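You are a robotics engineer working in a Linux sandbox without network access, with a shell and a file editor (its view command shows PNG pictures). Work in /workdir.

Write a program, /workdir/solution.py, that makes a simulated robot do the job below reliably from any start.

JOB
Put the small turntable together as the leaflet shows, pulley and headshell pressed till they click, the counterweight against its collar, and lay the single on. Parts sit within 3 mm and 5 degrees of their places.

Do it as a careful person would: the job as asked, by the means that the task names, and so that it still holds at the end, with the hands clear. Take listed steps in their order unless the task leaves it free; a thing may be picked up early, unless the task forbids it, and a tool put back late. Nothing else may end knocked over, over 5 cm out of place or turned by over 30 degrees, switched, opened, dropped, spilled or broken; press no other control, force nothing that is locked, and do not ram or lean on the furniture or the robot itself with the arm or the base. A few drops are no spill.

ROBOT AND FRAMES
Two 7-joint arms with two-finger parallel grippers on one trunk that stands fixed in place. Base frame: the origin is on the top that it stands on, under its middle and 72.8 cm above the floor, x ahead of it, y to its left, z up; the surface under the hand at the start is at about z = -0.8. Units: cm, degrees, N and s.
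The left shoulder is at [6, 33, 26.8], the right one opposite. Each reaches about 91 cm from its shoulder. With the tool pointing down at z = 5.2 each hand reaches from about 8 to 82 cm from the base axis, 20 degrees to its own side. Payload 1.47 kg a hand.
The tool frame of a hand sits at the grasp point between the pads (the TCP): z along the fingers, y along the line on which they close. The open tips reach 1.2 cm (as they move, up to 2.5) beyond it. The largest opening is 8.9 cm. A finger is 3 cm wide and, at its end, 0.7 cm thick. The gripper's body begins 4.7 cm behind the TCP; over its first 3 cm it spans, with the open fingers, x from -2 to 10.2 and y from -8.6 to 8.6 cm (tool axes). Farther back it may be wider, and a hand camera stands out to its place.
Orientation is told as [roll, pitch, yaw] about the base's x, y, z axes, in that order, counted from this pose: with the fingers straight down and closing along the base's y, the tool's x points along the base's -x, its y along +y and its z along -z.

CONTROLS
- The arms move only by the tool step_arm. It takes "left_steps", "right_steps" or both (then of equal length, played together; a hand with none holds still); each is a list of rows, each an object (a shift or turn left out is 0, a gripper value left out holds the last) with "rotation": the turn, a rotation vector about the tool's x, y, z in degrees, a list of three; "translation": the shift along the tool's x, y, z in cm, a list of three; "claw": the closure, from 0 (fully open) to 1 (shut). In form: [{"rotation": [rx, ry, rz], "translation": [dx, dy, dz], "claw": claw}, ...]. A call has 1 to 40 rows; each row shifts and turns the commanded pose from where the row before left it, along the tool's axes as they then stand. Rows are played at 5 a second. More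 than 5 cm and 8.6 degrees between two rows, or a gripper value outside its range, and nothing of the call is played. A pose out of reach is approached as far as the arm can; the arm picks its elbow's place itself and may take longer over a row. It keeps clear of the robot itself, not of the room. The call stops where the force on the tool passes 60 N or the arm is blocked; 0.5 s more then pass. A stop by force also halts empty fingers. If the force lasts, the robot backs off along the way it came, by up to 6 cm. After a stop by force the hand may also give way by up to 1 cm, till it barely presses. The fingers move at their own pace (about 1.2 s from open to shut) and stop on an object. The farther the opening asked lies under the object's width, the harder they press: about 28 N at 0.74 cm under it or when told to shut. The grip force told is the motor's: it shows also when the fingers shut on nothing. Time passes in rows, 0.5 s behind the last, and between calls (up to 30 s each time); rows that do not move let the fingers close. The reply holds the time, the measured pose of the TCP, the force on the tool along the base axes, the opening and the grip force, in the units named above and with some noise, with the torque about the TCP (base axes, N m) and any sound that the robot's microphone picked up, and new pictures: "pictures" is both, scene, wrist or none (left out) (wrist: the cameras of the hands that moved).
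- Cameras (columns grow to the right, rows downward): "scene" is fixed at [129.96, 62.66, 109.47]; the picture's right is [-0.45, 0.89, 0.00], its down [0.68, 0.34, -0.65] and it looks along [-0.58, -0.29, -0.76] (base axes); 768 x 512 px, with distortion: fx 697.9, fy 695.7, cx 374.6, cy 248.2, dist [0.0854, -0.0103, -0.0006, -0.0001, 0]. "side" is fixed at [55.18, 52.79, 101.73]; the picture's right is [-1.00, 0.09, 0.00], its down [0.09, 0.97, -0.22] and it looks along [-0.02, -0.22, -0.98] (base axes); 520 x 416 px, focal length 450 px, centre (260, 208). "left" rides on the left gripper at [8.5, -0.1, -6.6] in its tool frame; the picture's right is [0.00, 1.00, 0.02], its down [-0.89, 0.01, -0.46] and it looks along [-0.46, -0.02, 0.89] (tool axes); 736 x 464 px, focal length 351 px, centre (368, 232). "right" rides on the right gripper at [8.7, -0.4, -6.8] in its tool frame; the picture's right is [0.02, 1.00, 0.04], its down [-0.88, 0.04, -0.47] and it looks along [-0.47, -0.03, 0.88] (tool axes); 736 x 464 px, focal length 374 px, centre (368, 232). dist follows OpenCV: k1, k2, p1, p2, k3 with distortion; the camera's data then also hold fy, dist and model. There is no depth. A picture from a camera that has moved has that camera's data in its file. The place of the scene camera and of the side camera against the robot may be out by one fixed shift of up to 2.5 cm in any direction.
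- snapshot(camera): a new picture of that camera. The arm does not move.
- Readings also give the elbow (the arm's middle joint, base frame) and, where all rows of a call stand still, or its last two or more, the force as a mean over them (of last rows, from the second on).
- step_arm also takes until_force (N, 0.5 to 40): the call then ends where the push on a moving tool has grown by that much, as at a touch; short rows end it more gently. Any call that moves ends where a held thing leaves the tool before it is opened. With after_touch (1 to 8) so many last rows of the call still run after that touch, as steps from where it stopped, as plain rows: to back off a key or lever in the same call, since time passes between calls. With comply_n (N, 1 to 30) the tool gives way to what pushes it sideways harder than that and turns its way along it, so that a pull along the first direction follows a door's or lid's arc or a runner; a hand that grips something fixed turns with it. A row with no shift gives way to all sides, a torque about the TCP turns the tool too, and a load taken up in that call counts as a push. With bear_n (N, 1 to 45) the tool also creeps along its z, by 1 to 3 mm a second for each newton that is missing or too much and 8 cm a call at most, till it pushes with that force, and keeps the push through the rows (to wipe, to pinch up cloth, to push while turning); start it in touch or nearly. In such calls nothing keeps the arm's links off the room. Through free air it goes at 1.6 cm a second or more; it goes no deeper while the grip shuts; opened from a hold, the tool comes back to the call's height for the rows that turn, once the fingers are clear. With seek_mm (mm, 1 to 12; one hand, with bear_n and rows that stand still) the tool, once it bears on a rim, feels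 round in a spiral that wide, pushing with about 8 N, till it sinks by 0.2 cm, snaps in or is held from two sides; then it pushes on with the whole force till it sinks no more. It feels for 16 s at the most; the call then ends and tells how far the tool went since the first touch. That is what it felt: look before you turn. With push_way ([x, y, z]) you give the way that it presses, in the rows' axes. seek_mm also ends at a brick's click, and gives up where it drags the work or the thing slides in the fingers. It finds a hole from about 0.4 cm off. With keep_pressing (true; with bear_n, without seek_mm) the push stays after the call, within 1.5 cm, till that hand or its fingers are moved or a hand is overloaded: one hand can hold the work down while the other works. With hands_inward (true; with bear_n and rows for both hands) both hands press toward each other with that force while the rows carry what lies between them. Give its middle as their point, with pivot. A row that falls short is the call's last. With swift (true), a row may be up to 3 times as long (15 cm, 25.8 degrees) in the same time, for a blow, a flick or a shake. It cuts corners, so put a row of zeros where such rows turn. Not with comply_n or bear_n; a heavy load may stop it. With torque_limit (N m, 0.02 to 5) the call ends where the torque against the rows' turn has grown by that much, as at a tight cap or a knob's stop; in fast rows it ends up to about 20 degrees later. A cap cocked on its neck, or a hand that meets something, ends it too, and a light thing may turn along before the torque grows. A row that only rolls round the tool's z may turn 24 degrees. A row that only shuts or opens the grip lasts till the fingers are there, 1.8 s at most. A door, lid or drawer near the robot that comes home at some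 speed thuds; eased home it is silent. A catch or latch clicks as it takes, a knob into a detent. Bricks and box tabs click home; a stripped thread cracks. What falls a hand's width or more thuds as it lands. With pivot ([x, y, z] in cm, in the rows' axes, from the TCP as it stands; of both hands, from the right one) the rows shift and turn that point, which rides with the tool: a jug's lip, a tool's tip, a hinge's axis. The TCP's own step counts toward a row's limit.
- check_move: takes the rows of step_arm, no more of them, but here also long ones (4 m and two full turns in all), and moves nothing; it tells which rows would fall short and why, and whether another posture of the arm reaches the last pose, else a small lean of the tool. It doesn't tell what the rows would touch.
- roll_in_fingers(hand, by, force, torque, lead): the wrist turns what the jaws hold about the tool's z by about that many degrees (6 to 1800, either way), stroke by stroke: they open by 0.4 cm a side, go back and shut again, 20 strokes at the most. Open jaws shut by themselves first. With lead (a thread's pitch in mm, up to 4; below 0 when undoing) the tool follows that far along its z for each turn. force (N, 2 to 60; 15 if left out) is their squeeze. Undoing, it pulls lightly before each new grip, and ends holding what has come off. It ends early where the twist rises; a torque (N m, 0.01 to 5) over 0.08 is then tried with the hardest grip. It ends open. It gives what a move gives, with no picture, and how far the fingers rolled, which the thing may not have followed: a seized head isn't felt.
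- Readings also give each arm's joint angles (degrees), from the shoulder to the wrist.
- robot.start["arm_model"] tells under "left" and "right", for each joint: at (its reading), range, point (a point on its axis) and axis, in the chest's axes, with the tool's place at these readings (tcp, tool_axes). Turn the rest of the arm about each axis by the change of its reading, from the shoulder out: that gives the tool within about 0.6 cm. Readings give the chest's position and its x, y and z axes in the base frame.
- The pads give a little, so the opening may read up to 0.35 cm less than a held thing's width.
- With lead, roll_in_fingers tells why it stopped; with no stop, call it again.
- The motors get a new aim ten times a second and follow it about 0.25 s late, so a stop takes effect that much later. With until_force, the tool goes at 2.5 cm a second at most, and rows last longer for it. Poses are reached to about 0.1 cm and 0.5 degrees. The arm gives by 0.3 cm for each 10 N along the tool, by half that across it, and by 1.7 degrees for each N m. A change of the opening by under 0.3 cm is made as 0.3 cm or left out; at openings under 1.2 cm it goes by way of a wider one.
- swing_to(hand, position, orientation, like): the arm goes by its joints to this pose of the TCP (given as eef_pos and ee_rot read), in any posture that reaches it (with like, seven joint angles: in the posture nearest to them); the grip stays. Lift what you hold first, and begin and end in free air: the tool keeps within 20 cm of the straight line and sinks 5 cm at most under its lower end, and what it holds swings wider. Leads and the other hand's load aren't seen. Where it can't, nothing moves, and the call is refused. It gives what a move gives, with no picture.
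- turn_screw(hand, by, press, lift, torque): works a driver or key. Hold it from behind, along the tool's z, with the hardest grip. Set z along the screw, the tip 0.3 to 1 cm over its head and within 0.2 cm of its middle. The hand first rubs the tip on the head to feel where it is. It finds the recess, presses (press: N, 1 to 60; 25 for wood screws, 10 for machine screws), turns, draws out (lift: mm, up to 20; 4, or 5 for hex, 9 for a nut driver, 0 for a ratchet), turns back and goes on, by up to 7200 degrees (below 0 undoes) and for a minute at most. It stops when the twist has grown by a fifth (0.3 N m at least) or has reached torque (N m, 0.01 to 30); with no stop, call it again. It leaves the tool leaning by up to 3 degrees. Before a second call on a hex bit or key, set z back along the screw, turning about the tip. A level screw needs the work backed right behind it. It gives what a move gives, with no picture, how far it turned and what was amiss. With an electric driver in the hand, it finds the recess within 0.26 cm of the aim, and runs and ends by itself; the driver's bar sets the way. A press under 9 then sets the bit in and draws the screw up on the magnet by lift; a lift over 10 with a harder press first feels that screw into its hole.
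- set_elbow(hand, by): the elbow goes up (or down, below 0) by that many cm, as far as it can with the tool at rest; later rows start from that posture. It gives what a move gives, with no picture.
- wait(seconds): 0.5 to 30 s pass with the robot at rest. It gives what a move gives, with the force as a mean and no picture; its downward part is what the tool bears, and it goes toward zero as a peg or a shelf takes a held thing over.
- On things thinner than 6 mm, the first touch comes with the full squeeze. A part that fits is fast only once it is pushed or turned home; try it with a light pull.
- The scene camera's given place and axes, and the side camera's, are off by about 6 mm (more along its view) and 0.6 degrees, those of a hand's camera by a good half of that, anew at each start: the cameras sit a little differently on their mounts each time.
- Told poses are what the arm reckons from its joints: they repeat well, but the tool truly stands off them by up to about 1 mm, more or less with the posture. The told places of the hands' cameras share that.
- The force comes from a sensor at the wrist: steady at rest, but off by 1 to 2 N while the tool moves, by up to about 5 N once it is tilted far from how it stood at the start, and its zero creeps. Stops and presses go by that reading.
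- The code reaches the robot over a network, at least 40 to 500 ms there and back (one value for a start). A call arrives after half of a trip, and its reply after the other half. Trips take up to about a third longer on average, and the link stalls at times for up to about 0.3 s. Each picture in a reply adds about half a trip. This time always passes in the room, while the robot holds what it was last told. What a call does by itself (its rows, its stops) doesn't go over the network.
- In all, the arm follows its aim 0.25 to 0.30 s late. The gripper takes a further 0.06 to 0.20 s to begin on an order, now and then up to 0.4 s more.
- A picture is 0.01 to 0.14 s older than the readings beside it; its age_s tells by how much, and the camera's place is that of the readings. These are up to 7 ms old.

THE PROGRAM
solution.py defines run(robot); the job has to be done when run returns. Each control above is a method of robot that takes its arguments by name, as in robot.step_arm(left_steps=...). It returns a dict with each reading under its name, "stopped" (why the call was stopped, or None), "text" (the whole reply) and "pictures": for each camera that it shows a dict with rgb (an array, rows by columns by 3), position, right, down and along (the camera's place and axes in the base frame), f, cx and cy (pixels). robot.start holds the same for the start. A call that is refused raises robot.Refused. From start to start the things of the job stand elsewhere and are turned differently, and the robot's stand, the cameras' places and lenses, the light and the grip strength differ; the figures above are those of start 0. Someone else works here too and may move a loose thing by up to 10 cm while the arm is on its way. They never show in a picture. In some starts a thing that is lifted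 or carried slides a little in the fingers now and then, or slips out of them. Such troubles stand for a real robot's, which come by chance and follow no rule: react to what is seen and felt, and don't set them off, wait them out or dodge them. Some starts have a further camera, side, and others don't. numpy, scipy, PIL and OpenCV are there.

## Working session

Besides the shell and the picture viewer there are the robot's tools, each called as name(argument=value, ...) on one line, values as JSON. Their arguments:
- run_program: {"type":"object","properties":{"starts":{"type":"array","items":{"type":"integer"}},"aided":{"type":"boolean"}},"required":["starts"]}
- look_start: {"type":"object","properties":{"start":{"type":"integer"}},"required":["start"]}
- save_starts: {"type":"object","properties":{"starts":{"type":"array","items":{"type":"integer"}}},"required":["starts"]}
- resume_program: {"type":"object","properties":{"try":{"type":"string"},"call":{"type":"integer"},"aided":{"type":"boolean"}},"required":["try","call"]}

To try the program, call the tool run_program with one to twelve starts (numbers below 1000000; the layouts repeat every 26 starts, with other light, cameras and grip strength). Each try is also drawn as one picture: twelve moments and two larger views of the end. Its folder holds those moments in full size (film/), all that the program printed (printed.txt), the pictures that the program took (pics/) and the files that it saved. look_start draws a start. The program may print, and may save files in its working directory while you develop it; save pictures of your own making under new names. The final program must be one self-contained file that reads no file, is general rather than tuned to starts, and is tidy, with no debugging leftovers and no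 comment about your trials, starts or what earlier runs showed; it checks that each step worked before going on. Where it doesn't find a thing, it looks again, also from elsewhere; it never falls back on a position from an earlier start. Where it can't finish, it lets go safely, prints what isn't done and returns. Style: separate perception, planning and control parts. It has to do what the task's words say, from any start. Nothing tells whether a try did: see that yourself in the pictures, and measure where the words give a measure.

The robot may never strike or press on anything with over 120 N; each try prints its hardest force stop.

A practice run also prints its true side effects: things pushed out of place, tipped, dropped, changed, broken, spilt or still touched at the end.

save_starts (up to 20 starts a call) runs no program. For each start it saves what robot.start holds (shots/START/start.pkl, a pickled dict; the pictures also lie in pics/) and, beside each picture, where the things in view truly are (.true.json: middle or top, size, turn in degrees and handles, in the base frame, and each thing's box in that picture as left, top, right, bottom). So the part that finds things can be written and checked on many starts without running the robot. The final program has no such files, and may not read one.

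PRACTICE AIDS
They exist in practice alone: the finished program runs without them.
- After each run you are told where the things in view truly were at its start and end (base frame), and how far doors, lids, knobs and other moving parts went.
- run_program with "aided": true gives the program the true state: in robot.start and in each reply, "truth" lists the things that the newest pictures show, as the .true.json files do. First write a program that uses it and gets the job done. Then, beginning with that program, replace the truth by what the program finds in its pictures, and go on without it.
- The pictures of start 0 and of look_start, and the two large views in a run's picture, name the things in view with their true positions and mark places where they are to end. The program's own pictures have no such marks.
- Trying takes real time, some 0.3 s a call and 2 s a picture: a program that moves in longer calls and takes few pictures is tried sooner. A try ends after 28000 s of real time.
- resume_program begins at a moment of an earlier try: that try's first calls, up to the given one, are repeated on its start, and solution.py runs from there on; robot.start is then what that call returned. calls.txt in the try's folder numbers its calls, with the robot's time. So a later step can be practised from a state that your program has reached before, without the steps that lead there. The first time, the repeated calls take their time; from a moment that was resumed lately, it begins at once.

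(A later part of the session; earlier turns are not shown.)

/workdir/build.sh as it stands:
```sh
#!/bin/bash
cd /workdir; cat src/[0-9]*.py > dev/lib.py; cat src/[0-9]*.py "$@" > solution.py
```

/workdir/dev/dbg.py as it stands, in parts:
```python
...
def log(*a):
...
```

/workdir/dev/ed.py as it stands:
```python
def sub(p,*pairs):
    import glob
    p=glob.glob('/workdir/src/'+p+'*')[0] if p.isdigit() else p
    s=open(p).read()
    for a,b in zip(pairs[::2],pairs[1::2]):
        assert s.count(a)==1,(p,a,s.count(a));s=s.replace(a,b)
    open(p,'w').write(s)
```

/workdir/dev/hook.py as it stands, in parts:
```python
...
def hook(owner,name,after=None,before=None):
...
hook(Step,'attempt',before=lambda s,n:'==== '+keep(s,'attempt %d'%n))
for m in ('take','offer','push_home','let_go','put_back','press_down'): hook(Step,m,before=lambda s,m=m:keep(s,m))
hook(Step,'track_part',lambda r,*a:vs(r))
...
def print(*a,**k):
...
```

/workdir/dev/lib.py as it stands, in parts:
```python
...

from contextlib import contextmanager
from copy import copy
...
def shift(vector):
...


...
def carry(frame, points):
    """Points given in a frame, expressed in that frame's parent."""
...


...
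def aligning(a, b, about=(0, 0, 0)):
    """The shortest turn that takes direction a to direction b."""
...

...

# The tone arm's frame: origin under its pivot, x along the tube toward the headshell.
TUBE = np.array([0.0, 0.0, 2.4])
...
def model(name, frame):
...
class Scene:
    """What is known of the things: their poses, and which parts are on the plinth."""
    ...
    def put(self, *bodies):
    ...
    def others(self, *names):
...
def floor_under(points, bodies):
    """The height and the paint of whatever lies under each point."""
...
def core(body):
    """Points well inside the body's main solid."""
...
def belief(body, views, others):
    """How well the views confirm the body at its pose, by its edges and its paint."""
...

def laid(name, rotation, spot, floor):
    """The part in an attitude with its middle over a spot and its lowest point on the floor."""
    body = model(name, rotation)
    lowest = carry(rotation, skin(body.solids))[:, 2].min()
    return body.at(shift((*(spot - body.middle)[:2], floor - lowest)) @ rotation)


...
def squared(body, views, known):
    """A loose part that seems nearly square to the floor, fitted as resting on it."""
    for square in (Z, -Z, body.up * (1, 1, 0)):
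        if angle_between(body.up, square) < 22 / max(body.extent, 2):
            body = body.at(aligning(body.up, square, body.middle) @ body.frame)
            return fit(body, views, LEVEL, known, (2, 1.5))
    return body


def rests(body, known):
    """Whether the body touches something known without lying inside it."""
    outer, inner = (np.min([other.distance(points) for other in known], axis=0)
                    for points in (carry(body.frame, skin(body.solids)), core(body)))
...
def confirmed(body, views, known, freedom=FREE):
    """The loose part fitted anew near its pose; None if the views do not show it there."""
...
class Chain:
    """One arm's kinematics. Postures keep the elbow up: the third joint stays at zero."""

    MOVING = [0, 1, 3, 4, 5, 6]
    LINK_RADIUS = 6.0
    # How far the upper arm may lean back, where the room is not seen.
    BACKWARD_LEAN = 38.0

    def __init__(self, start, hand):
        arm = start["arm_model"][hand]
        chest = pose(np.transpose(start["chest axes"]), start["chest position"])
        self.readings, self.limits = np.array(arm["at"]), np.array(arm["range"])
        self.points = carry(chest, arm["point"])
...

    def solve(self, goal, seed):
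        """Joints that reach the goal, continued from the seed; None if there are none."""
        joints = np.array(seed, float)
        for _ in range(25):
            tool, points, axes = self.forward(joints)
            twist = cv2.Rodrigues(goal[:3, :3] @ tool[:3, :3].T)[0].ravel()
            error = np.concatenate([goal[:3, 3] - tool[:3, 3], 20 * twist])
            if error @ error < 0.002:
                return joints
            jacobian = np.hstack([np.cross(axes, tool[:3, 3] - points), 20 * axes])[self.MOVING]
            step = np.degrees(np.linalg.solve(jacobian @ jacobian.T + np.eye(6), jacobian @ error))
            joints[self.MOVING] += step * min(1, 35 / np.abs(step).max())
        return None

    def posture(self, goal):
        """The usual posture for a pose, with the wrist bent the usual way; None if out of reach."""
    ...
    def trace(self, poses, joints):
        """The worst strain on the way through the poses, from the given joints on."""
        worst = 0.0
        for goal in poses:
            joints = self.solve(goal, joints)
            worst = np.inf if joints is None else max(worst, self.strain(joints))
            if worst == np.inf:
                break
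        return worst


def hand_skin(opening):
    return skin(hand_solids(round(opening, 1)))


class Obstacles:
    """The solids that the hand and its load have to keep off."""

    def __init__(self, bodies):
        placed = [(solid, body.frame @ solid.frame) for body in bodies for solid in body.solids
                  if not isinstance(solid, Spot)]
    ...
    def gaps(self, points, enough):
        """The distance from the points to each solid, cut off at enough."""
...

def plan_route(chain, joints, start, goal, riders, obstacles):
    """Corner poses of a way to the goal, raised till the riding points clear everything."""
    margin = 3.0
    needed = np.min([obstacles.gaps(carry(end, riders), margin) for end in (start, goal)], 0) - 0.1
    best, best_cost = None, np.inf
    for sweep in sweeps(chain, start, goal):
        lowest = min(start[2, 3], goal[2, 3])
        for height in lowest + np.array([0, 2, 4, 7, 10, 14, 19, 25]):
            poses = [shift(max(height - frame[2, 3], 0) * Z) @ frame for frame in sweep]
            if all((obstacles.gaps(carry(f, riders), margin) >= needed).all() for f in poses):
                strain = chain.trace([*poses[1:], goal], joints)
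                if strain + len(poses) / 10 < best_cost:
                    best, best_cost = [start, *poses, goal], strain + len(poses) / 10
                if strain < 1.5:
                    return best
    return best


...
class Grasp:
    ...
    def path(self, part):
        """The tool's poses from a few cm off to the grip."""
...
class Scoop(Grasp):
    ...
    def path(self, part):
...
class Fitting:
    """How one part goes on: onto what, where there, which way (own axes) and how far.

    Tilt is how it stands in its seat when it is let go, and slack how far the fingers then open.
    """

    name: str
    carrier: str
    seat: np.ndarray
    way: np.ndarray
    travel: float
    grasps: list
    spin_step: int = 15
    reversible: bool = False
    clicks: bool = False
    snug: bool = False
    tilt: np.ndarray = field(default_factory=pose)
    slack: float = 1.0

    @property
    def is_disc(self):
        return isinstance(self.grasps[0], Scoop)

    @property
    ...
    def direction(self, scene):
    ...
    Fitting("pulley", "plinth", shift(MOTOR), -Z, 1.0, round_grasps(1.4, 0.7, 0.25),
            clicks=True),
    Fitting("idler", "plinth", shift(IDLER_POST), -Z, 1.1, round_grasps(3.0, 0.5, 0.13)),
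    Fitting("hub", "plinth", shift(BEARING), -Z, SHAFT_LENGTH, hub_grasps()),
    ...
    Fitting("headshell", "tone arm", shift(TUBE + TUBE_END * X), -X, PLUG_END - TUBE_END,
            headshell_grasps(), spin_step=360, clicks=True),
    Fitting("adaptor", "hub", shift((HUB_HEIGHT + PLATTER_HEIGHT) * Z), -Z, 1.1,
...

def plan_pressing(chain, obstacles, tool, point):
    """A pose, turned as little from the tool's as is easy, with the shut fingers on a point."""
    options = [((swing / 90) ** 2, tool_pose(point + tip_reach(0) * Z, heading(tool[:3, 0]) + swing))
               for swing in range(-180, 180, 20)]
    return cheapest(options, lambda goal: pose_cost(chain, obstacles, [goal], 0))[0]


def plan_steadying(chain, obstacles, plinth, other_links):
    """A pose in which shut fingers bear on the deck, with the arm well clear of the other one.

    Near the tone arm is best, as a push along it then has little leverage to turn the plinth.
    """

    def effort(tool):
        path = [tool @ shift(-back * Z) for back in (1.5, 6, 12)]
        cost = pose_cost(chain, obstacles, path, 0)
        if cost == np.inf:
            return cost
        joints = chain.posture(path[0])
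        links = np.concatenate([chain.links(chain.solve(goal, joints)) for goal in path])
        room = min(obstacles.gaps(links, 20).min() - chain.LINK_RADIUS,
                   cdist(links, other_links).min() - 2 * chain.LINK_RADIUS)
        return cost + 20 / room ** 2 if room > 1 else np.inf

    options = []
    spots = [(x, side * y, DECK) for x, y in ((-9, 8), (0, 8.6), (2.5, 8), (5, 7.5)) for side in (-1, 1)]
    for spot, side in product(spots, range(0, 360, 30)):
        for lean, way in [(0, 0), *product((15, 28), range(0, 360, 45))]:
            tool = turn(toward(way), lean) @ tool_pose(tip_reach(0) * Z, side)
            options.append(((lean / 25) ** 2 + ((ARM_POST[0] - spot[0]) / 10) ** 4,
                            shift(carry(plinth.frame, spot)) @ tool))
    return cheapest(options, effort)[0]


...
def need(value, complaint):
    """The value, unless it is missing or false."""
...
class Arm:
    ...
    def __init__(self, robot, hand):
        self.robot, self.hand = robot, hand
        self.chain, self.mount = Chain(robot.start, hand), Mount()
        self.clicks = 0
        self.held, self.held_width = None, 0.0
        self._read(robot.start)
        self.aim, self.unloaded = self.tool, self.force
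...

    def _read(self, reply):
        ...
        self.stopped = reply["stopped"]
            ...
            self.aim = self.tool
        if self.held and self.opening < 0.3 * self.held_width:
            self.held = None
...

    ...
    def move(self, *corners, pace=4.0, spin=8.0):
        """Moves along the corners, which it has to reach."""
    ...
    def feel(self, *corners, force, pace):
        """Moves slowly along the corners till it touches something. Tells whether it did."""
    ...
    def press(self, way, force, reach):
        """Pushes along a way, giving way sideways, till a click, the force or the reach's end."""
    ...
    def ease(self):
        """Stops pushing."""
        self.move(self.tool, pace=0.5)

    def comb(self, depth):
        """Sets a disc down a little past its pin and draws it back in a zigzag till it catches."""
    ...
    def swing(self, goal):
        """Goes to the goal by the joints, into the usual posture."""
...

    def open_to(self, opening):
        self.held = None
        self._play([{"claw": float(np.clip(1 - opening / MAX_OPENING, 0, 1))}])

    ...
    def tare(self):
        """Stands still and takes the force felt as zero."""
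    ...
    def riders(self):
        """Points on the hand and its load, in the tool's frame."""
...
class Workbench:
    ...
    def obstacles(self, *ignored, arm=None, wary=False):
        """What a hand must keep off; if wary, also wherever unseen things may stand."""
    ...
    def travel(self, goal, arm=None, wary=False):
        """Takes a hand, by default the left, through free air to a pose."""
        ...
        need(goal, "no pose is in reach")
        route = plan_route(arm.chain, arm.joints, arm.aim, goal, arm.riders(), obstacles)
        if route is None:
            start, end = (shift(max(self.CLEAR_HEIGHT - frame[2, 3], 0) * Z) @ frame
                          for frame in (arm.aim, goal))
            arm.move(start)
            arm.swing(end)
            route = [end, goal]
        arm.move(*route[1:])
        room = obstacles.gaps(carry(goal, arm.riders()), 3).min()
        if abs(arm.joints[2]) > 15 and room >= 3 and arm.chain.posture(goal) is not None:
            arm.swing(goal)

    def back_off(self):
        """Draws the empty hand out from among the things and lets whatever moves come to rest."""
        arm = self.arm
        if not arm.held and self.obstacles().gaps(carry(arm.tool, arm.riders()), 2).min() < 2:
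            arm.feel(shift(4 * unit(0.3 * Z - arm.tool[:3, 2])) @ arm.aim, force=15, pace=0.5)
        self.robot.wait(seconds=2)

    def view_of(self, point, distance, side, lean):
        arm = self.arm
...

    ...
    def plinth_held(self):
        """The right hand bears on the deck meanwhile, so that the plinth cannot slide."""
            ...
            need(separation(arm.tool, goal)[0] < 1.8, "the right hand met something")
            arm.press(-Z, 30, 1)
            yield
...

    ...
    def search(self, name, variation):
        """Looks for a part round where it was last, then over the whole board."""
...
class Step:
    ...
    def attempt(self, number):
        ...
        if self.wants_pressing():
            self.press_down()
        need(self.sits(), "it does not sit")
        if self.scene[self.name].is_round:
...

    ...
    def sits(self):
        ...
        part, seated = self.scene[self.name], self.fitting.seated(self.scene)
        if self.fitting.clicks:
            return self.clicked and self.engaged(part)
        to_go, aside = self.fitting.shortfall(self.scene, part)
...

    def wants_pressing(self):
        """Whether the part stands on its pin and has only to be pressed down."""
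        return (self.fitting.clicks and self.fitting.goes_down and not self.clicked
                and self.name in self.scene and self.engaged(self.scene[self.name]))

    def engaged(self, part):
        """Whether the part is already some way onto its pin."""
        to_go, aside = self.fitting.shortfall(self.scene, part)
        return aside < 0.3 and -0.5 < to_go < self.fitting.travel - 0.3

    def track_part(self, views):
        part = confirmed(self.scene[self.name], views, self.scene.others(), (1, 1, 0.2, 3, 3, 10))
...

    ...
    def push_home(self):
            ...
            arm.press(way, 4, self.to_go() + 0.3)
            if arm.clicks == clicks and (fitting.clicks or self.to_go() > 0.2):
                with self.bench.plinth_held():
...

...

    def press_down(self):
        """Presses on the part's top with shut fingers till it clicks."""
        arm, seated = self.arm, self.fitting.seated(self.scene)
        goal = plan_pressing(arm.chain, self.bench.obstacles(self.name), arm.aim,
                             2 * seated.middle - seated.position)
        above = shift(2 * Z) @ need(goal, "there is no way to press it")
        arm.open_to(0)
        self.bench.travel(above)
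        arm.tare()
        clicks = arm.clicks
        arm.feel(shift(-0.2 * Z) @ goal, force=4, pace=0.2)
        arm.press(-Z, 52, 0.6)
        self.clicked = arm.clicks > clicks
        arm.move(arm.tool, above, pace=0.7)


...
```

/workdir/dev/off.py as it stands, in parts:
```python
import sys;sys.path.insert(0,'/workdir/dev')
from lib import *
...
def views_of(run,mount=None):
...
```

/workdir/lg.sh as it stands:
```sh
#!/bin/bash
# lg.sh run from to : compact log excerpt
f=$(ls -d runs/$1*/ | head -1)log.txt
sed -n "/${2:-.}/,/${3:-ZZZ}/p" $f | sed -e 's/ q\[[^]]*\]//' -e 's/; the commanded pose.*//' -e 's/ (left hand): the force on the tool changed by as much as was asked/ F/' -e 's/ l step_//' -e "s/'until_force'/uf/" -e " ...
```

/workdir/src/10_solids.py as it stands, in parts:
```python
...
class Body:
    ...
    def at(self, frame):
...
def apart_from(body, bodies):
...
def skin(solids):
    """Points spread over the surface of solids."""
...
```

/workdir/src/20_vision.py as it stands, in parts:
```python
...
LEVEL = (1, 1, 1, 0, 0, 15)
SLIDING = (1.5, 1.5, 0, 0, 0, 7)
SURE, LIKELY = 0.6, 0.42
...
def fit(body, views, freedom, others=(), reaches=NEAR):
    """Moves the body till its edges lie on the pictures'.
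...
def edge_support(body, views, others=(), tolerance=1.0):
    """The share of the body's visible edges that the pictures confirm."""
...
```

```bash
cd /workdir && export OMP_NUM_THREADS=1 OPENBLAS_NUM_THREADS=1; (python3 dev/p1.py 0 >/tmp/a & python3 dev/p1.py 1 > /tmp/b; wait); sort -n /tmp/a /tmp/b | sed 's/pul.*| ton/ton/; s/| ada.*//'
```

```text
0 60s ton g1 1.0/0.4 | cou g0 3.4/0.2 [[ 2. -8.] l15 8 21 17s] | hea g0 4.6/0.3 [[-9. -8.] l15 8 19 22s] 
1 67s ton g1 1.3/0.8 | cou g0 3.4/0.5 [no hold] | hea g0 3.6/0.1 [[2. 8.] l15 9 21 15s] 
2 65s ton g1 2.2/0.8 | cou g0 3.4/1.3 [no hold] | hea g4 2.6/0.1 [[2. 8.] l15 8 17 18s] 
3 57s ton g1 0.8/0.6 | cou g0 3.3/0.4 [[-9.  8.] l15 7 15 27s] | hea g1 4.1/0.3 [[2. 8.] l15 9 24 11s] 
4 67s ton g1 1.1/0.7 | cou g0 3.4/0.5 [no hold] | hea g0 3.6/0.1 [[2. 8.] l15 8 21 13s] 
5 49s ton g0 0.7/0.8 | cou g0 3.3/0.4 [[-9.  8.] l15 6 15 25s] | hea g9 2.6/0.2 [[3. 8.] l0 11 20 4s] 
6 57s ton g1 0.9/0.7 | cou g0 3.1/0.4 [[-9.  8.] l15 7 16 24s] | hea g4 2.7/0.1 [[2. 8.] l15 9 17 11s] 
7 58s ton g1 1.2/0.6 | cou g0 3.4/0.4 [no hold] | hea g0 3.8/0.2 [[2. 8.] l15 9 21 15s] 
8 44s ton g1 0.7/0.8 | cou g3 0.7/0.5 [[2. 8.] l28 7 15 13s] | hea g0 3.3/0.1 [[2. 8.] l15 9 21 10s] 
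9 51s ton g1 1.3/0.7 | cou g0 3.4/0.4 [[-9.  8.] l15 7 16 19s] | hea g4 2.6/0.1 [[2. 8.] l15 8 17 13s] 
10 62s ton g1 1.3/0.8 | cou g0 3.5/0.5 [no hold] | hea g1 3.7/0.2 [[2. 8.] l15 10 24 12s] 
11 56s ton g1 1.0/0.7 | cou g0 3.4/0.4 [[-9.  8.] l15 8 15 22s] | hea g4 2.6/0.1 [[2. 8.] l15 9 17 13s] 
12 45s ton g2 1.6/0.9 | cou g3 3.1/0.3 [[-0.  9.] l15 7 14 12s] | hea g1 3.7/0.4 [[5. 8.] l15 8 22 12s] 
```

```bash
cd /workdir && for r in 012_start1 013_start3 013_start6 016_start5 016_start7 016_start9 016_start10 016_start0 016_start2 016_start3; do echo $r $(grep -B2 'heard: snap' runs/$r/log.txt | grep -o 'F\[[^]]*\]\|^--$' | tr '\n' ' '); done; W=150 ./lg.sh 013_start3 "push_home headshell" "let_go headshell" | grep -v " r step" | grep -o 'p\[.*F\[[^]]*\]' | sed 's/ r\[[^]]*\]//' | tail -22 | paste - -
```

```text
012_start1 F[-2.8,0.2,27.8] F[-2.3,0.4,29.0] -- F[0.0,5.2,1.0] F[-1.0,5.5,1.2]
013_start3 F[-5.8,2.1,33.1] F[-3.4,1.6,35.3] F[-4.4,1.4,38.1]
013_start6 F[-0.6,0.7,6.7] F[-3.4,1.3,11.6] F[-2.9,1.1,13.8] -- F[1.2,10.6,1.4] F[1.1,11.7,1.3] F[1.0,11.9,1.6]
016_start5 F[-0.9,0.1,16.0] F[-3.3,0.7,20.4] F[-3.5,1.4,22.9] -- F[1.1,9.9,0.9] F[1.6,10.4,0.6] F[0.5,11.0,0.6]
016_start7 F[-0.6,0.2,6.7] F[-3.4,0.7,11.5] F[-2.5,0.7,13.6] -- F[0.0,9.4,0.8] F[0.0,9.3,0.7] F[-0.2,10.2,0.9]
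016_start9 F[-0.6,0.0,7.3] F[-3.3,1.0,12.2] F[-3.3,1.5,15.1]
016_start10 F[0.4,-0.2,1.1] -- F[-1.2,3.1,0.0] F[-0.9,3.3,-0.7]
016_start0 F[-3.6,1.5,21.5] F[-4.0,1.9,26.1] F[-3.9,1.8,28.8]
016_start2 F[-4.9,1.1,16.7] F[-2.9,1.0,18.9] F[-4.3,0.4,22.1]
016_start3 F[-5.9,1.9,34.1] F[-4.6,1.6,36.2] F[-3.9,1.8,38.4]
p[49.23,19.01,11.1] F[-0.3,0.7,0.0]	p[49.07,18.3,11.17] F[-0.3,0.1,0.8]
p[48.55,17.94,11.93] F[3.8,8.7,1.4]	p[48.55,17.93,11.93] F[4.0,8.6,1.4]
p[48.53,17.87,11.95] F[0.1,3.2,-0.2]	p[48.55,17.85,11.96] F[0.5,4.1,-0.2]
p[48.57,17.83,11.98] F[0.9,6.1,-0.1]	p[48.57,17.82,11.98] F[1.1,6.8,0.2]
p[48.59,17.8,12.02] F[1.4,8.1,-0.2]	p[48.59,17.8,12.02] F[1.5,8.0,-0.1]
p[48.63,17.77,12.0] F[1.9,9.3,0.4]	p[48.65,17.72,12.05] F[1.8,11.2,0.4]
p[48.66,17.71,12.05] F[1.8,11.1,0.3]	p[48.65,17.7,12.03] F[2.0,12.6,0.7]
p[48.68,17.65,12.06] F[1.9,13.0,0.4]	p[48.64,17.48,12.03] F[1.8,12.6,0.8]
p[48.61,17.47,12.06] F[1.9,12.6,0.5]	p[48.62,17.41,12.11] F[1.7,13.0,0.3]
p[48.56,17.25,12.04] F[1.8,13.0,0.7]	p[48.48,17.32,12.02] F[0.5,3.6,-0.6]
p[48.49,17.31,12.03] F[0.3,3.6,-0.3]	
```

```bash
cd /workdir && python3 - <<'E'
exec(open('dev/ed.py').read())
sub('40','''    MOVING = [0, 1, 3, 4, 5, 6]
''','''    ELBOW_UP, ALL = [0, 1, 3, 4, 5, 6], list(range(7))
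''','''    def solve(self, goal, seed):''','''    def solve(self, goal, seed, moving=ELBOW_UP):''',
'20 * axes])[self.MOVING]','20 * axes])[moving]','joints[self.MOVING] +=','joints[moving] +=',
'''        return worst

''','''        return worst

    def steady_stretch(self, poses, joints):
        """How many poses the arm passes, moving all joints as it likes, till its elbow sways."""
        limit = max(22, abs(joints[2]) + 10)
        for count, goal in enumerate(poses, 1):
            joints = self.solve(goal, joints, self.ALL)
            if joints is None or abs(joints[2]) > limit:
                return count
        return len(poses)

''','''def plan_route(chain, joints, start, goal, riders, obstacles):
    """Corner poses of a way to the goal, raised till the riding points clear everything."""
    margin = 3.0
''','''def plan_route(chain, joints, start, goal, riders, obstacles, margin=3.0):
    """Corner poses of a way to the goal, raised till the riding points clear everything."""
''','''                    best, best_cost = [start, *poses, goal], strain + len(poses) / 10
                if strain < 1.5:
                    return best
    return best
''','''                    best, best_cost = [*poses, goal], strain + len(poses) / 10
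                if strain < 1.5:
                    return best
    if best is None and margin > 1:
        return plan_route(chain, joints, start, goal, riders, obstacles, margin / 2)
    return best
''')
sub('47','''((-9, 8), (0, 8.6), (2.5, 8), (5, 7.5)) for side in (-1, 1)]''','''((-9, 8), (-4, 8.8), (2.5, 8), (5, 7.5))
             for side in (-1, 1)]''','product((15, 28),','product((15, 33),',
'''def plan_pressing(chain, obstacles, tool, point):
    """A pose, turned as little from the tool's as is easy, with the shut fingers on a point."""''',
'''def plan_upright(chain, obstacles, tool, point):
    """A pose, turned as little from the tool's as is easy, with shut fingertips at a point."""''')
sub('70','''        route = plan_route(arm.chain, arm.joints, arm.aim, goal, arm.riders(), obstacles)
        if route is None:
            start, end = (shift(max(self.CLEAR_HEIGHT - frame[2, 3], 0) * Z) @ frame
                          for frame in (arm.aim, goal))
            arm.move(start)
            arm.swing(end)
            route = [end, goal]
        arm.move(*route[1:])
        room = obstacles.gaps(carry(goal, arm.riders()), 3).min()
        if abs(arm.joints[2]) > 15 and room >= 3 and arm.chain.posture(goal) is not None:
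            arm.swing(goal)
''','''        route = plan_route(arm.chain, arm.joints, arm.aim, goal, arm.riders(), obstacles)
        if route is None:
            arm.move(shift(max(self.CLEAR_HEIGHT - arm.aim[2, 3], 0) * Z) @ arm.aim)
            above = self.scene["board"].position + self.CLEAR_HEIGHT * Z
            arm.swing(goal if goal[2, 3] > self.CLEAR_HEIGHT else
                      need(plan_upright(arm.chain, obstacles, goal, above), "there is no way on"))
            route = plan_route(arm.chain, arm.joints, arm.aim, goal, arm.riders(), obstacles)
        need(route, "there is no way on")
        while route:
            count = arm.chain.steady_stretch(route, arm.joints)
            arm.move(*route[:count])
            del route[:count]
            room, sway = obstacles.gaps(carry(arm.aim, arm.riders()), 3).min(), abs(arm.joints[2])
            if sway > 15 and room >= min(3, 0.6 + (sway / 30) ** 2):
                arm.raise_elbow()
''','''        arm = self.arm
        if not arm.held and self.obstacles()''','''        arm = self.arm
        if arm.squeezing and not arm.held:
            arm.tare()
            if arm.opening > 0.1:
                self.set_down()
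        if not arm.held and self.obstacles()''','''    def view_of(''','''    def set_down(self):
        """Lowers whatever is in the fingers till it touches something, and lets go of it."""
        arm = self.arm
        arm.feel(shift((self.scene["board"].position - arm.aim[:3, 3]) * Z) @ arm.aim,
                 force=3, pace=0.3)
        arm.open_to(arm.opening + 1)

    def view_of(''','arm.press(-Z, 30, 1)','arm.press(-Z, 35, 1)')
sub('60','''        self.held, self.held_width = None, 0.0
''','''        self.held, self.held_width, self.squeezing = None, 0.0, False
''','''        if self.held and self.opening < 0.3 * self.held_width:''',
'''        if self.held and (self.opening < 0.3 * self.held_width
                          or "left the tool" in str(self.stopped)):''',
'''        """Stops pushing."""
        self.move(self.tool, pace=0.5)
''','''        """Stops pushing."""
        if np.linalg.norm(self.force - self.unloaded) > 1.5:
            self.move(self.tool, pace=0.5)
''','''    def open_to(self, opening):
        self.held = None
''','''    def raise_elbow(self):
        """Goes back into the usual posture on the spot, if it can."""
        if self.chain.posture(self.aim) is not None:
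            with suppress(self.robot.Refused):
                self.swing(self.aim)

    def open_to(self, opening):
        self.held, self.squeezing = None, opening == 0
''')
sub('00','import contextmanager','import contextmanager, suppress')
sub('45','''    Tilt is how it stands in its seat when it is let go, and slack how far the fingers then open.
''','''    Tilt is how it stands in its seat when it is let go, and slack how far the fingers then open.
    A part that clicks home has a button: where shut fingertips stand to press it.
''','''    clicks: bool = False
''','''    button: tuple = ()
''','''            clicks=True),
''','''            button=(0, 0, 1.4)),
''','spin_step=360, clicks=True)','spin_step=360, button=(5.66, 0, -0.5))')
sub('80','''        if self.fitting.clicks:
''','''        if self.fitting.button:
''','''        """Whether the part stands on its pin and has only to be pressed down."""
        return (self.fitting.clicks and self.fitting.goes_down and not self.clicked
                and self.name in self.scene and self.engaged(self.scene[self.name]))
''','''        """Whether the part is on its pin and has only to be pressed home."""
        return (self.fitting.button and not self.clicked
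                and self.name in self.scene and self.engaged(self.scene[self.name]))
''','aside < 0.3 and','aside < 0.5 and','(fitting.clicks or','(fitting.button or',
'''            self.press_down()
''','''            self.press_on()
''','''    def press_down(self):
        """Presses on the part's top with shut fingers till it clicks."""
        arm, seated = self.arm, self.fitting.seated(self.scene)
        goal = plan_pressing(arm.chain, self.bench.obstacles(self.name), arm.aim,
                             2 * seated.middle - seated.position)
        above = shift(2 * Z) @ need(goal, "there is no way to press it")
        arm.open_to(0)
        self.bench.travel(above)
        arm.tare()
        clicks = arm.clicks
        arm.feel(shift(-0.2 * Z) @ goal, force=4, pace=0.2)
        arm.press(-Z, 52, 0.6)
        self.clicked = arm.clicks > clicks
        arm.move(arm.tool, above, pace=0.7)
''','''    def press_on(self):
        """Presses on the part with shut fingers till it clicks."""
        arm, fitting, way = self.arm, self.fitting, self.fitting.direction(self.scene)
        goal = plan_upright(arm.chain, self.bench.obstacles(self.name), arm.aim,
                            carry(fitting.seated(self.scene).frame, fitting.button))
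        before = shift(-2 * way) @ need(goal, "there is no way to press it")
        arm.open_to(0)
        self.bench.travel(before)
        with nullcontext() if fitting.goes_down else self.bench.plinth_held():
            arm.tare()
            clicks = arm.clicks
            arm.feel(shift(0.2 * way) @ goal, force=4, pace=0.2)
            arm.press(way, 52 if fitting.goes_down else 30, 0.6)
            self.clicked = arm.clicks > clicks
            arm.move(arm.tool, before, pace=0.7)
''')
sub('00','contextmanager, suppress','contextmanager, nullcontext, suppress')
sub('dev/hook.py',"'press_down'","'press_on'")
E
grep -h "left the tool" runs/01*/log.txt | cut -c1-330 | head; grep -h -B3 "slipped out" runs/01[36]*/log.txt | cut -c1-130 | head -40
```

```text
  #200 325.7 l step_ 7  p[40.07,25.21,6.99] r[-0.1,14.9,128.1] F[-0.5,0.7,0.5] w0.0 q[7,-10,6,161,32,20,-69] stopped in row 7 (left hand): the held thing left the tool; the commanded pose is now the measured one
  #55 107.5 l step_ 8  p[53.6,26.23,12.09] r[0.2,0.1,-153.2] F[-0.1,0.2,-0.3] w0.0 q[6,10,2,124,0,46,35] stopped in row 5 (left hand): the held thing left the tool; the commanded pose is now the measured one
  #38 71.3 l step_ 7  p[53.4,26.01,6.41] r[-0.2,0.0,173.8] F[-0.4,0.3,-0.1] w0.0 q[13,16,-4,126,2,38,1] stopped in row 7 (left hand): the held thing left the tool; the commanded pose is now the measured one
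  #247 395.3 l step_ 12  p[46.59,11.94,17.35] r[-0.1,0.4,-95.8] F[-0.2,0.4,0.4] w0.0 q[45,2,-17,125,0,54,112] stopped in row 8 (left hand): the held thing left the tool; the commanded pose is now the measured one
  #103 170.7 l step_ 7  p[78.21,25.37,7.25] r[-0.2,12.2,129.7] F[0.1,-0.4,0.1] w2.56 q[3,56,1,60,9,55,-52] stopped in row 6 (left hand): the held thing left the tool; the commanded pose is now the measured one
  #128 213.9 l step_ 15  p[58.51,8.3,14.95] r[0.0,0.1,160.2] F[0.3,0.0,0.1] w2.38 q[25,25,1,97,0,58,6] stopped in row 9 (left hand): the held thing left the tool; the commanded pose is now the measured one
-- offer pulley @54
  ~ pulley [47.8, 36.3, 5.1] -> [49.5, 33.2, 1.1] -115.0 0
  #55 107.5 l step_ 8  p[53.6,26.23,12.09] r[0.2,0.1,-153.2] F[-0.1,0.2,-0.3] w0.0 q[6,10,2,124,0,46,35] stopped in row 5 (left ha
!! pulley: it slipped out of the fingers
--
  #37 69.6 l step_ 3  p[53.52,25.91,2.8] r[-0.1,0.1,173.7] F[-0.8,-1.4,4.0] w1.37 q[13,21,-4,126,3,32,0] 
  ~ pulley [53.3, 25.9, 1.0] -> [52.9, 26.4, 1.0] -39.0 0
  #38 71.3 l step_ 7  p[53.4,26.01,6.41] r[-0.2,0.0,173.8] F[-0.4,0.3,-0.1] w0.0 q[13,16,-4,126,2,38,1] stopped in row 7 (left han
!! pulley: it slipped out of the fingers
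--
-- offer counterweight @246
  ~ counterweight [47.9, 26.5, 5.4] -> [47.0, 28.9, 1.1] 77.0 0
  #247 395.3 l step_ 12  p[46.59,11.94,17.35] r[-0.1,0.4,-95.8] F[-0.2,0.4,0.4] w0.0 q[45,2,-17,125,0,54,112] stopped in row 8 (le
!! counterweight: it slipped out of the fingers
--
-- offer hub @105
  ~ hub [78.1, 25.5, 3.1] -> [55.8, 5.7, 12.1] -103.0 2
  #106 177.3 l step_ 15  p[55.85,5.8,16.25] r[0.0,12.1,-140.2] F[-0.1,-0.4,-1.1] w0.72 q[52,21,-22,104,-5,52,74] 
!! hub: it slipped out of the fingers
--
sits: False  
-- offer hub @130
  #131 219.1 l step_ 8  p[56.81,8.04,17.46] r[0.3,-0.1,-155.5] F[0.5,-0.3,0.3] w0.0 q[31,21,-5,99,2,60,49] 
!! hub: it slipped out of the fingers
```

```bash
cd /workdir && python3 - <<'E'
exec(open('dev/ed.py').read())
sub('32','''            body = body.at(aligning(body.up, square, body.middle) @ body.frame)
            return fit(body, views, LEVEL, known, (2, 1.5))
''','''            body = body.at(aligning(body.up, square, body.middle) @ body.frame)
            floor, _ = floor_under(np.array([body.middle]), apart_from(body, known))
            sunk = floor[0] - lowest(body)
            if -0.25 < sunk < 0.9:
                body = body.at(shift(sunk * Z) @ body.frame)
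                return fit(body, views, RESTING, known, (3, 2, 1.5))
            return fit(body, views, LEVEL, known, (2, 1.5))
''','''    lowest = carry(rotation, skin(body.solids))[:, 2].min()
    return body.at(shift((*(spot - body.middle)[:2], floor - lowest)) @ rotation)
''','''    return body.at(shift((*(spot - body.middle)[:2], floor - lowest(body))) @ rotation)
''','''def laid(''','''def lowest(body):
    return carry(body.frame, skin(body.solids))[:, 2].min()


def laid(''')
sub('20','''SLIDING = (1.5''','''RESTING = (1, 1, 0.03, 0, 0, 15)
SLIDING = (1.5''')
E
./build.sh; sed -n '/^def robust_step/,/^def nudged/p' src/20_vision.py; sed -n '/^class Body/,/^def cast/p' src/10_solids.py; cat > /tmp/t3.py <<'E'
import sys;sys.path.insert(0,'/workdir/dev')
from off import *
import re
for run in sys.argv[1:]:
    V,ST=views_of(run);L=open(glob.glob(f'/workdir/runs/{run}/log.txt')[0]).read().split('\n')
    for st in ST:
        if st[1]!='take': continue
        name=st[2];i=L.index('-- take %s @%d'%(name,st[0]))
        seg=[]
        for l in L[i+1:]:
            if l.startswith(('--','==','!!')): break
            seg.append(l)
        vs=[V[int(l.split(' v')[1])] for l in seg if 'snap left' in l];tp=[l for l in seg if l.startswith('track_part')]
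        if len(vs)<2 or len(tp)<2: continue
        S=Scene();S.put(*[model(n,f) for n,f in st[3] if n!='table'])
        for v in vs: v.mount.deck=st[9]
        m=re.search(r'\[([^]]*)\].*ERR \[([^]]*)\]',tp[1]);est,err=[np.array(x.split(),float) for x in m.groups()]
        b=S[name]
        for k in (1,2): b=b and confirmed(b,vs[:k],S.others(),(1,1,.2,3,3,10))
        c={'hub':1.1*Z,'tone arm':(4,0,1.5),'headshell':(2.1,.7,-.17)}.get(name)
        print(run[-7:],name[:6],err,b and ((b.middle if c is None else carry(b.frame,c))-est+err).round(2),b and [round(belief(b,[v],S.others()),2) for v in vs],b and [round(edge_support(b,[v],S.others()),2) for v in vs])
E
export OMP_NUM_THREADS=1 OPENBLAS_NUM_THREADS=1; (python3 /tmp/t3.py 016_start2 016_start3 016_start8 >/tmp/a & python3 /tmp/t3.py 016_start10 016_start7 > /tmp/b; wait); cat /tmp/a /tmp/b | sed 's/np.float64//g'
```

```text
def robust_step(rows, offsets, weights, freedom, so_far, tolerance):
    """The least-squares step that discounts outliers; freedom is each unknown's spread."""
    stiffness = 1 / np.maximum(freedom, 1e-4) ** 2
    step = np.zeros(rows.shape[1])
    for width in (3, 2, 1, 1):
        trust = weights / (1 + ((offsets - rows @ step) / (width * tolerance)) ** 2) ** 2
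        weighted = rows.T * (trust / (4 * tolerance ** 2))
        step = np.linalg.solve(weighted @ rows + np.diag(stiffness),
                               weighted @ offsets - stiffness * so_far)
    return step


FREE = (1, 1, 1, 15, 15, 15)
LEVEL = (1, 1, 1, 0, 0, 15)
RESTING = (1, 1, 0.03, 0, 0, 15)
SLIDING = (1.5, 1.5, 0, 0, 0, 7)
SURE, LIKELY = 0.6, 0.42
NEAR, FAR = (5, 3, 2, 1.5), (20, 14, 9, 5, 3, 2, 1.5)


def nudged(body, twist):
class Body:
    """A rigid thing at a pose. While it is held, grip is the frame between the pads."""

    name: str
    solids: tuple
    frame: np.ndarray = field(default_factory=pose)
    grip: np.ndarray = None

    @property
    def position(self):
        return self.frame[:3, 3]

    @property
    def up(self):
        return self.frame[:3, 2]

    @property
    def middle(self):
        """The centre of its main solid."""
        return carry(self.frame, self.solids[0].frame[:3, 3])

    @property
    def pivot(self):
        """The frame in which it shifts and turns when it is fitted."""
        return shift(self.middle) if self.grip is None else self.grip

    @property
    def extent(self):
        """Half the length of its longest solid."""
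        return max(solid.half.max() for solid in self.solids)

    @property
    def is_round(self):
        """Whether it looks the same however it is spun about its z."""
        return all(isinstance(solid, Rod) and np.abs(solid.frame[:2, 2:]).max() < 1e-6
                   for solid in self.solids)

    def at(self, frame):
        return Body(self.name, self.solids, frame, self.grip)

    def distance(self, points):
        local = carry(inverse(self.frame), points)
        return np.min([s.distance(carry(s.unframe, local)) for s in self.solids], axis=0)


def apart_from(body, bodies):
    return [other for other in bodies if other.name != body.name]


def joined(bodies):
    """The bodies as one, with the first one's name and frame."""
    base = inverse(bodies[0].frame)
    solids = tuple(solid.moved(base @ body.frame) for body in bodies for solid in body.solids)
    return Body(bodies[0].name, solids, bodies[0].frame)


@lru_cache(maxsize=None)
def skin(solids):
    """Points spread over the surface of solids."""
    patches = []
    for solid in solids:
        spacing = np.clip(solid.reach / 5, 0.4, 1.3)
        counts = np.ceil(2 * solid.half / spacing).astype(int) + 1
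        grid = np.array(list(product(*(np.linspace(-1, 1, n) for n in counts))))
        grid = grid[np.abs(grid).max(1) == 1]
        if isinstance(solid, Rod):
            grid[:, :2] = unit(grid[:, :2]) * np.abs(grid[:, :2]).max(1, keepdims=True)
        patches.append(carry(solid.frame, grid * solid.half))
    return np.concatenate(patches)


_start2 pulley [-0.1   0.09 -0.93] [ 0.04  0.01 -0.01] [(0.74), (0.72)] [(0.74), (0.72)]
_start2 pulley [-0.1   0.04 -0.2 ] [ 0.06  0.01 -0.01] [(0.63), (0.73)] [(0.63), (0.73)]
_start2 pulley [ 0.01 -0.08  0.01] [ 0.   -0.07 -0.  ] [(0.72), (0.72)] [(0.72), (0.72)]
_start2 idler [ 0.04 -0.01  0.01] [ 0.03 -0.01 -0.  ] [(0.9), (0.92)] [(0.9), (0.92)]
_start2 hub [ 0.04 -0.07  0.03] [ 0.04 -0.07  0.01] [(0.62), (0.78)] [(0.62), (0.78)]
_start2 platte [ 0.03 -0.02  0.07] None None None
_start2 tone a [ 0.04  0.03 -0.01] [ 0.04  0.03 -0.01] [(0.71), (0.64)] [(0.71), (0.64)]
_start3 pulley [ 0.05  0.03 -0.44] [ 0.03  0.02 -0.14] [(0.75), (0.72)] [(0.75), (0.72)]
_start3 pulley [-5.12 -0.78 -0.39] None None None
_start3 pulley [ 0.13 -0.02 -0.43] [ 0.11 -0.03 -0.14] [(0.71), (0.65)] [(0.71), (0.65)]
_start3 idler [ 0.07  0.04 -0.14] [ 0.07  0.03 -0.15] [(0.94), (0.93)] [(0.94), (0.93)]
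_start3 hub [ 0.01  0.   -0.09] [ 0.    0.   -0.09] [(0.8), (0.78)] [(0.8), (0.78)]
_start3 platte [ 0.06 -0.11 -0.11] None None None
_start3 tone a [ 0.04  0.02 -0.05] [ 0.04  0.02 -0.05] [(0.74), (0.8)] [(0.74), (0.8)]
_start3 counte [ 0.01  0.03 -0.02] [ 0.01  0.02 -0.05] [(0.76), (0.79)] [(0.76), (0.79)]
_start8 pulley [-0.07 -0.03 -0.16] [-0.05 -0.03 -0.09] [(0.81), (0.76)] [(0.81), (0.76)]
_start8 idler [-0.    0.03 -0.06] [-0.01  0.04 -0.08] [(0.89), (0.87)] [(0.89), (0.87)]
_start8 hub [ 0.03  0.05 -0.14] [ 0.03  0.05 -0.11] [(0.71), (0.79)] [(0.71), (0.79)]
_start8 hub [ 0.    0.09 -0.08] [ 0.    0.08 -0.08] [(0.75), (0.75)] [(0.75), (0.75)]
start10 pulley [ 0.02  0.13 -0.57] [ 0.06  0.02 -0.02] [(0.61), (0.68)] [(0.61), (0.68)]
start10 pulley [ 0.07  0.01 -0.02] [ 0.07  0.01 -0.01] [(0.72), (0.71)] [(0.72), (0.71)]
start10 idler [ 0.06  0.05 -0.  ] [ 0.06  0.05 -0.01] [(0.9), (0.85)] [(0.9), (0.85)]
start10 hub [0.09 0.03 0.04] [0.09 0.04 0.03] [(0.77), (0.69)] [(0.77), (0.69)]
start10 platte [ 0.01 -0.01 -0.  ] [ 0.02 -0.16  0.42] [(0.49), (0.46)] [(0.49), (0.46)]
start10 tone a [-0.01 -0.07  0.02] [-0.01 -0.07  0.02] [(0.71), (0.79)] [(0.71), (0.79)]
start10 counte [0.05 0.   0.04] [ 0.05 -0.01  0.  ] [(0.71), (0.83)] [(0.71), (0.83)]
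start10 headsh [-0.01 -0.   -0.03] [-0.01 -0.   -0.03] [(0.74), (0.81)] [(0.74), (0.81)]
start10 adapto [ 0.02  0.01 -0.01] [ 0.02  0.01 -0.01] [(0.82), (0.71)] [(0.82), (0.71)]
start10 single [0.1  0.02 0.04] None None None
_start7 pulley [-0.08  0.03 -0.  ] [-0.07  0.02  0.01] [(0.83), (0.81)] [(0.83), (0.81)]
_start7 idler [-0.03  0.    0.04] [-0.03  0.    0.04] [(0.91), (0.91)] [(0.91), (0.91)]
_start7 hub [-0.08 -0.02  0.06] [-0.09 -0.02  0.05] [(0.81), (0.79)] [(0.81), (0.79)]
_start7 platte [-0.07  0.07  0.06] None None None
_start7 tone a [-0.02 -0.08 -0.03] [-0.02 -0.08 -0.03] [(0.77), (0.81)] [(0.77), (0.81)]
_start7 counte [0.01 0.03 0.08] [0.   0.01 0.03] [(0.76), (0.75)] [(0.76), (0.75)]
_start7 headsh [-0.01 -0.    0.02] [-0.01 -0.    0.01] [(0.79), (0.81)] [(0.79), (0.81)]
_start7 adapto [-0.01 -0.04  0.02] [-0.01 -0.03  0.03] [(0.84), (0.8)] [(0.84), (0.8)]
_start7 single [-0.13 -0.01 -0.01] None None None
```

```bash
cd /workdir && python3 - <<'E'
exec(open('dev/ed.py').read())
sub('32','''            floor, _ = floor_under(np.array([body.middle]), apart_from(body, known))
            sunk = floor[0] - lowest(body)
''','''            sunk = np.median(floor_under(core(body), apart_from(body, known))[0]) - lowest(body)
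''')
E
./build.sh; export OMP_NUM_THREADS=1 OPENBLAS_NUM_THREADS=1; (python3 /tmp/t3.py 016_start2 016_start3 016_start5 016_start9 >/tmp/a & python3 /tmp/t3.py 016_start10 016_start7 016_start0 > /tmp/b; wait); cat /tmp/a /tmp/b | sed 's/np.float64//g' | grep "platte\|single\|start[590] "; W=150 ./lg.sh 016_start3 "attempt 1 pulley" "attempt 2 pulley" | grep -v "^  #" | head -30
```

```text
_start2 platte [ 0.03 -0.02  0.07] [ 0.03 -0.02  0.07] [(0.9), (0.92)] [(0.9), (0.92)]
_start3 platte [ 0.06 -0.11 -0.11] [ 0.06 -0.11 -0.11] [(0.87), (0.9)] [(0.87), (0.9)]
_start5 pulley [ 0.02 -0.02 -0.06] [ 0.02 -0.02 -0.05] [(0.74), (0.63)] [(0.74), (0.63)]
_start5 idler [ 0.01 -0.01 -0.03] [ 0.01 -0.01 -0.04] [(0.9), (0.88)] [(0.9), (0.88)]
_start5 hub [ 0.01  0.05 -0.01] [ 0.01  0.05 -0.04] [(0.75), (0.68)] [(0.75), (0.68)]
_start5 platte [0.05 0.05 0.01] [0.05 0.05 0.01] [(0.91), (0.88)] [(0.91), (0.88)]
_start5 tone a [ 0.06  0.05 -0.05] [ 0.06  0.05 -0.05] [(0.79), (0.78)] [(0.79), (0.78)]
_start5 counte [0.02 0.04 0.06] [ 0.01  0.   -0.04] [(0.7), (0.73)] [(0.7), (0.73)]
_start5 headsh [-0.03 -0.04 -0.09] [-0.02 -0.04 -0.08] [(0.65), (0.68)] [(0.65), (0.68)]
_start5 adapto [0.05 0.05 0.06] [ 0.01  0.06 -0.03] [(0.75), (0.62)] [(0.75), (0.62)]
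_start5 single [ 0.    0.1  -0.04] [ 0.    0.1  -0.04] [(0.75), (0.7)] [(0.75), (0.7)]
_start9 pulley [-0.06 -0.07 -0.05] [-0.06 -0.07 -0.04] [(0.74), (0.74)] [(0.74), (0.74)]
_start9 idler [-0.03  0.01  0.04] [-0.03  0.01  0.04] [(0.92), (0.89)] [(0.92), (0.89)]
_start9 hub [-0.06 -0.   -0.01] [-0.06 -0.   -0.03] [(0.67), (0.78)] [(0.67), (0.78)]
_start9 platte [-0.06  0.04 -0.01] [-0.06  0.04 -0.01] [(0.88), (0.87)] [(0.88), (0.87)]
_start9 tone a [-0.01 -0.03 -0.11] [-0.01 -0.01 -0.06] [(0.66), (0.8)] [(0.66), (0.8)]
_start9 counte [-0.06  0.02 -0.01] [-0.07  0.01 -0.04] [(0.81), (0.83)] [(0.81), (0.83)]
_start9 headsh [ 0.03  0.03 -0.02] [ 0.01  0.02 -0.05] [(0.7), (0.8)] [(0.7), (0.8)]
start10 platte [ 0.01 -0.01 -0.  ] [ 0.01 -0.01 -0.  ] [(0.92), (0.93)] [(0.92), (0.93)]
start10 single [0.1  0.02 0.04] [0.1  0.02 0.04] [(0.82), (0.76)] [(0.82), (0.76)]
_start7 platte [-0.07  0.07  0.06] [-0.07  0.07  0.06] [(0.88), (0.86)] [(0.88), (0.86)]
_start7 single [-0.13 -0.01 -0.01] [-0.13 -0.01 -0.01] [(0.76), (0.78)] [(0.76), (0.78)]
_start0 pulley [-0.1   0.09 -0.06] [-0.06  0.08 -0.  ] [(0.43), (0.66)] [(0.43), (0.66)]
_start0 idler [-0.02  0.03  0.04] [-0.04  0.03  0.01] [(0.86), (0.9)] [(0.86), (0.9)]
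_start0 hub [0.03 0.07 0.05] [0.03 0.07 0.01] [(0.69), (0.59)] [(0.69), (0.59)]
_start0 platte [-0.02  0.08  0.04] [-0.02  0.08  0.04] [(0.89), (0.85)] [(0.89), (0.85)]
_start0 tone a [0.05 0.02 0.01] [ 0.07  0.02 -0.01] [(0.65), (0.66)] [(0.65), (0.66)]
==== -- attempt 1 pulley @38
best_fit: 0.75 plinth [57.27 10.01  5.04] tilt 0.0 yaw 169.8 ERR [ 0.07  0.01 -0.16] (tilt 0 yaw 170.0) 
best_fit: 0.89 platter [34.34 11.8   2.86] tilt 0.4 yaw 0.5 ERR [ 0.04 -0.   -0.14] (tilt 0 yaw 12.0) 
best_fit: 0.77 headshell [39.06 25.36  1.27] tilt 1.4 yaw 127.4 ERR [ 0.06  0.06 -0.03] (tilt 90 yaw -142.0) 
best_fit: 0.94 idler [49.78 33.85 -0.2 ] tilt 2.0 yaw -0.0 ERR [ 0.08  0.05 -0.1 ] (tilt 0 yaw 36.0) 
best_fit: 0.65 counterweight [47.91 26.52  1.37] tilt 89.5 yaw 88.8 ERR [ 0.11  0.02 -0.03] (tilt 90 yaw 179.0) 
find_small_part: pulley pulley [52.96 26.47  0.82] tilt 0.0 yaw 0.0 ERR [ 0.06  0.07 -0.18] (tilt 0 yaw -39.0) 
sits: False [-5.62 19.79] 
-- take pulley @47
plan_picking: grasp 0 side -3 cost 2.7 (4s)
best_fit: 0.77 pulley [52.97 26.41  0.73] tilt 2.3 yaw -2.8 ERR [ 0.07  0.01 -0.27] (tilt 0 yaw -39.0) 
track_part: pulley [52.98 26.41  0.6 ] tilt 0.0 yaw -2.8 ERR [ 0.08  0.01 -0.4 ] (tilt 0 yaw -39.0) 
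  ~ pulley [52.9, 26.4, 1.0] -> [58.1, 27.1, 1.0] -40.0 0
best_fit: 0.45 pulley [52.97 26.4   0.59] tilt 0.8 yaw -2.8 ERR [-5.13 -0.8  -0.41] (tilt 0 yaw -40.0) 
track_part: pulley [52.98 26.42  0.61] tilt 0.0 yaw -2.8 ERR [-5.12 -0.78 -0.39] (tilt 0 yaw -40.0) 
  ~ pulley [58.1, 27.2, 1.0] -> [60.2, 27.5, 1.0] -40.0 0
!! pulley: the fingers missed it
==== -- attempt 2 pulley @58
```

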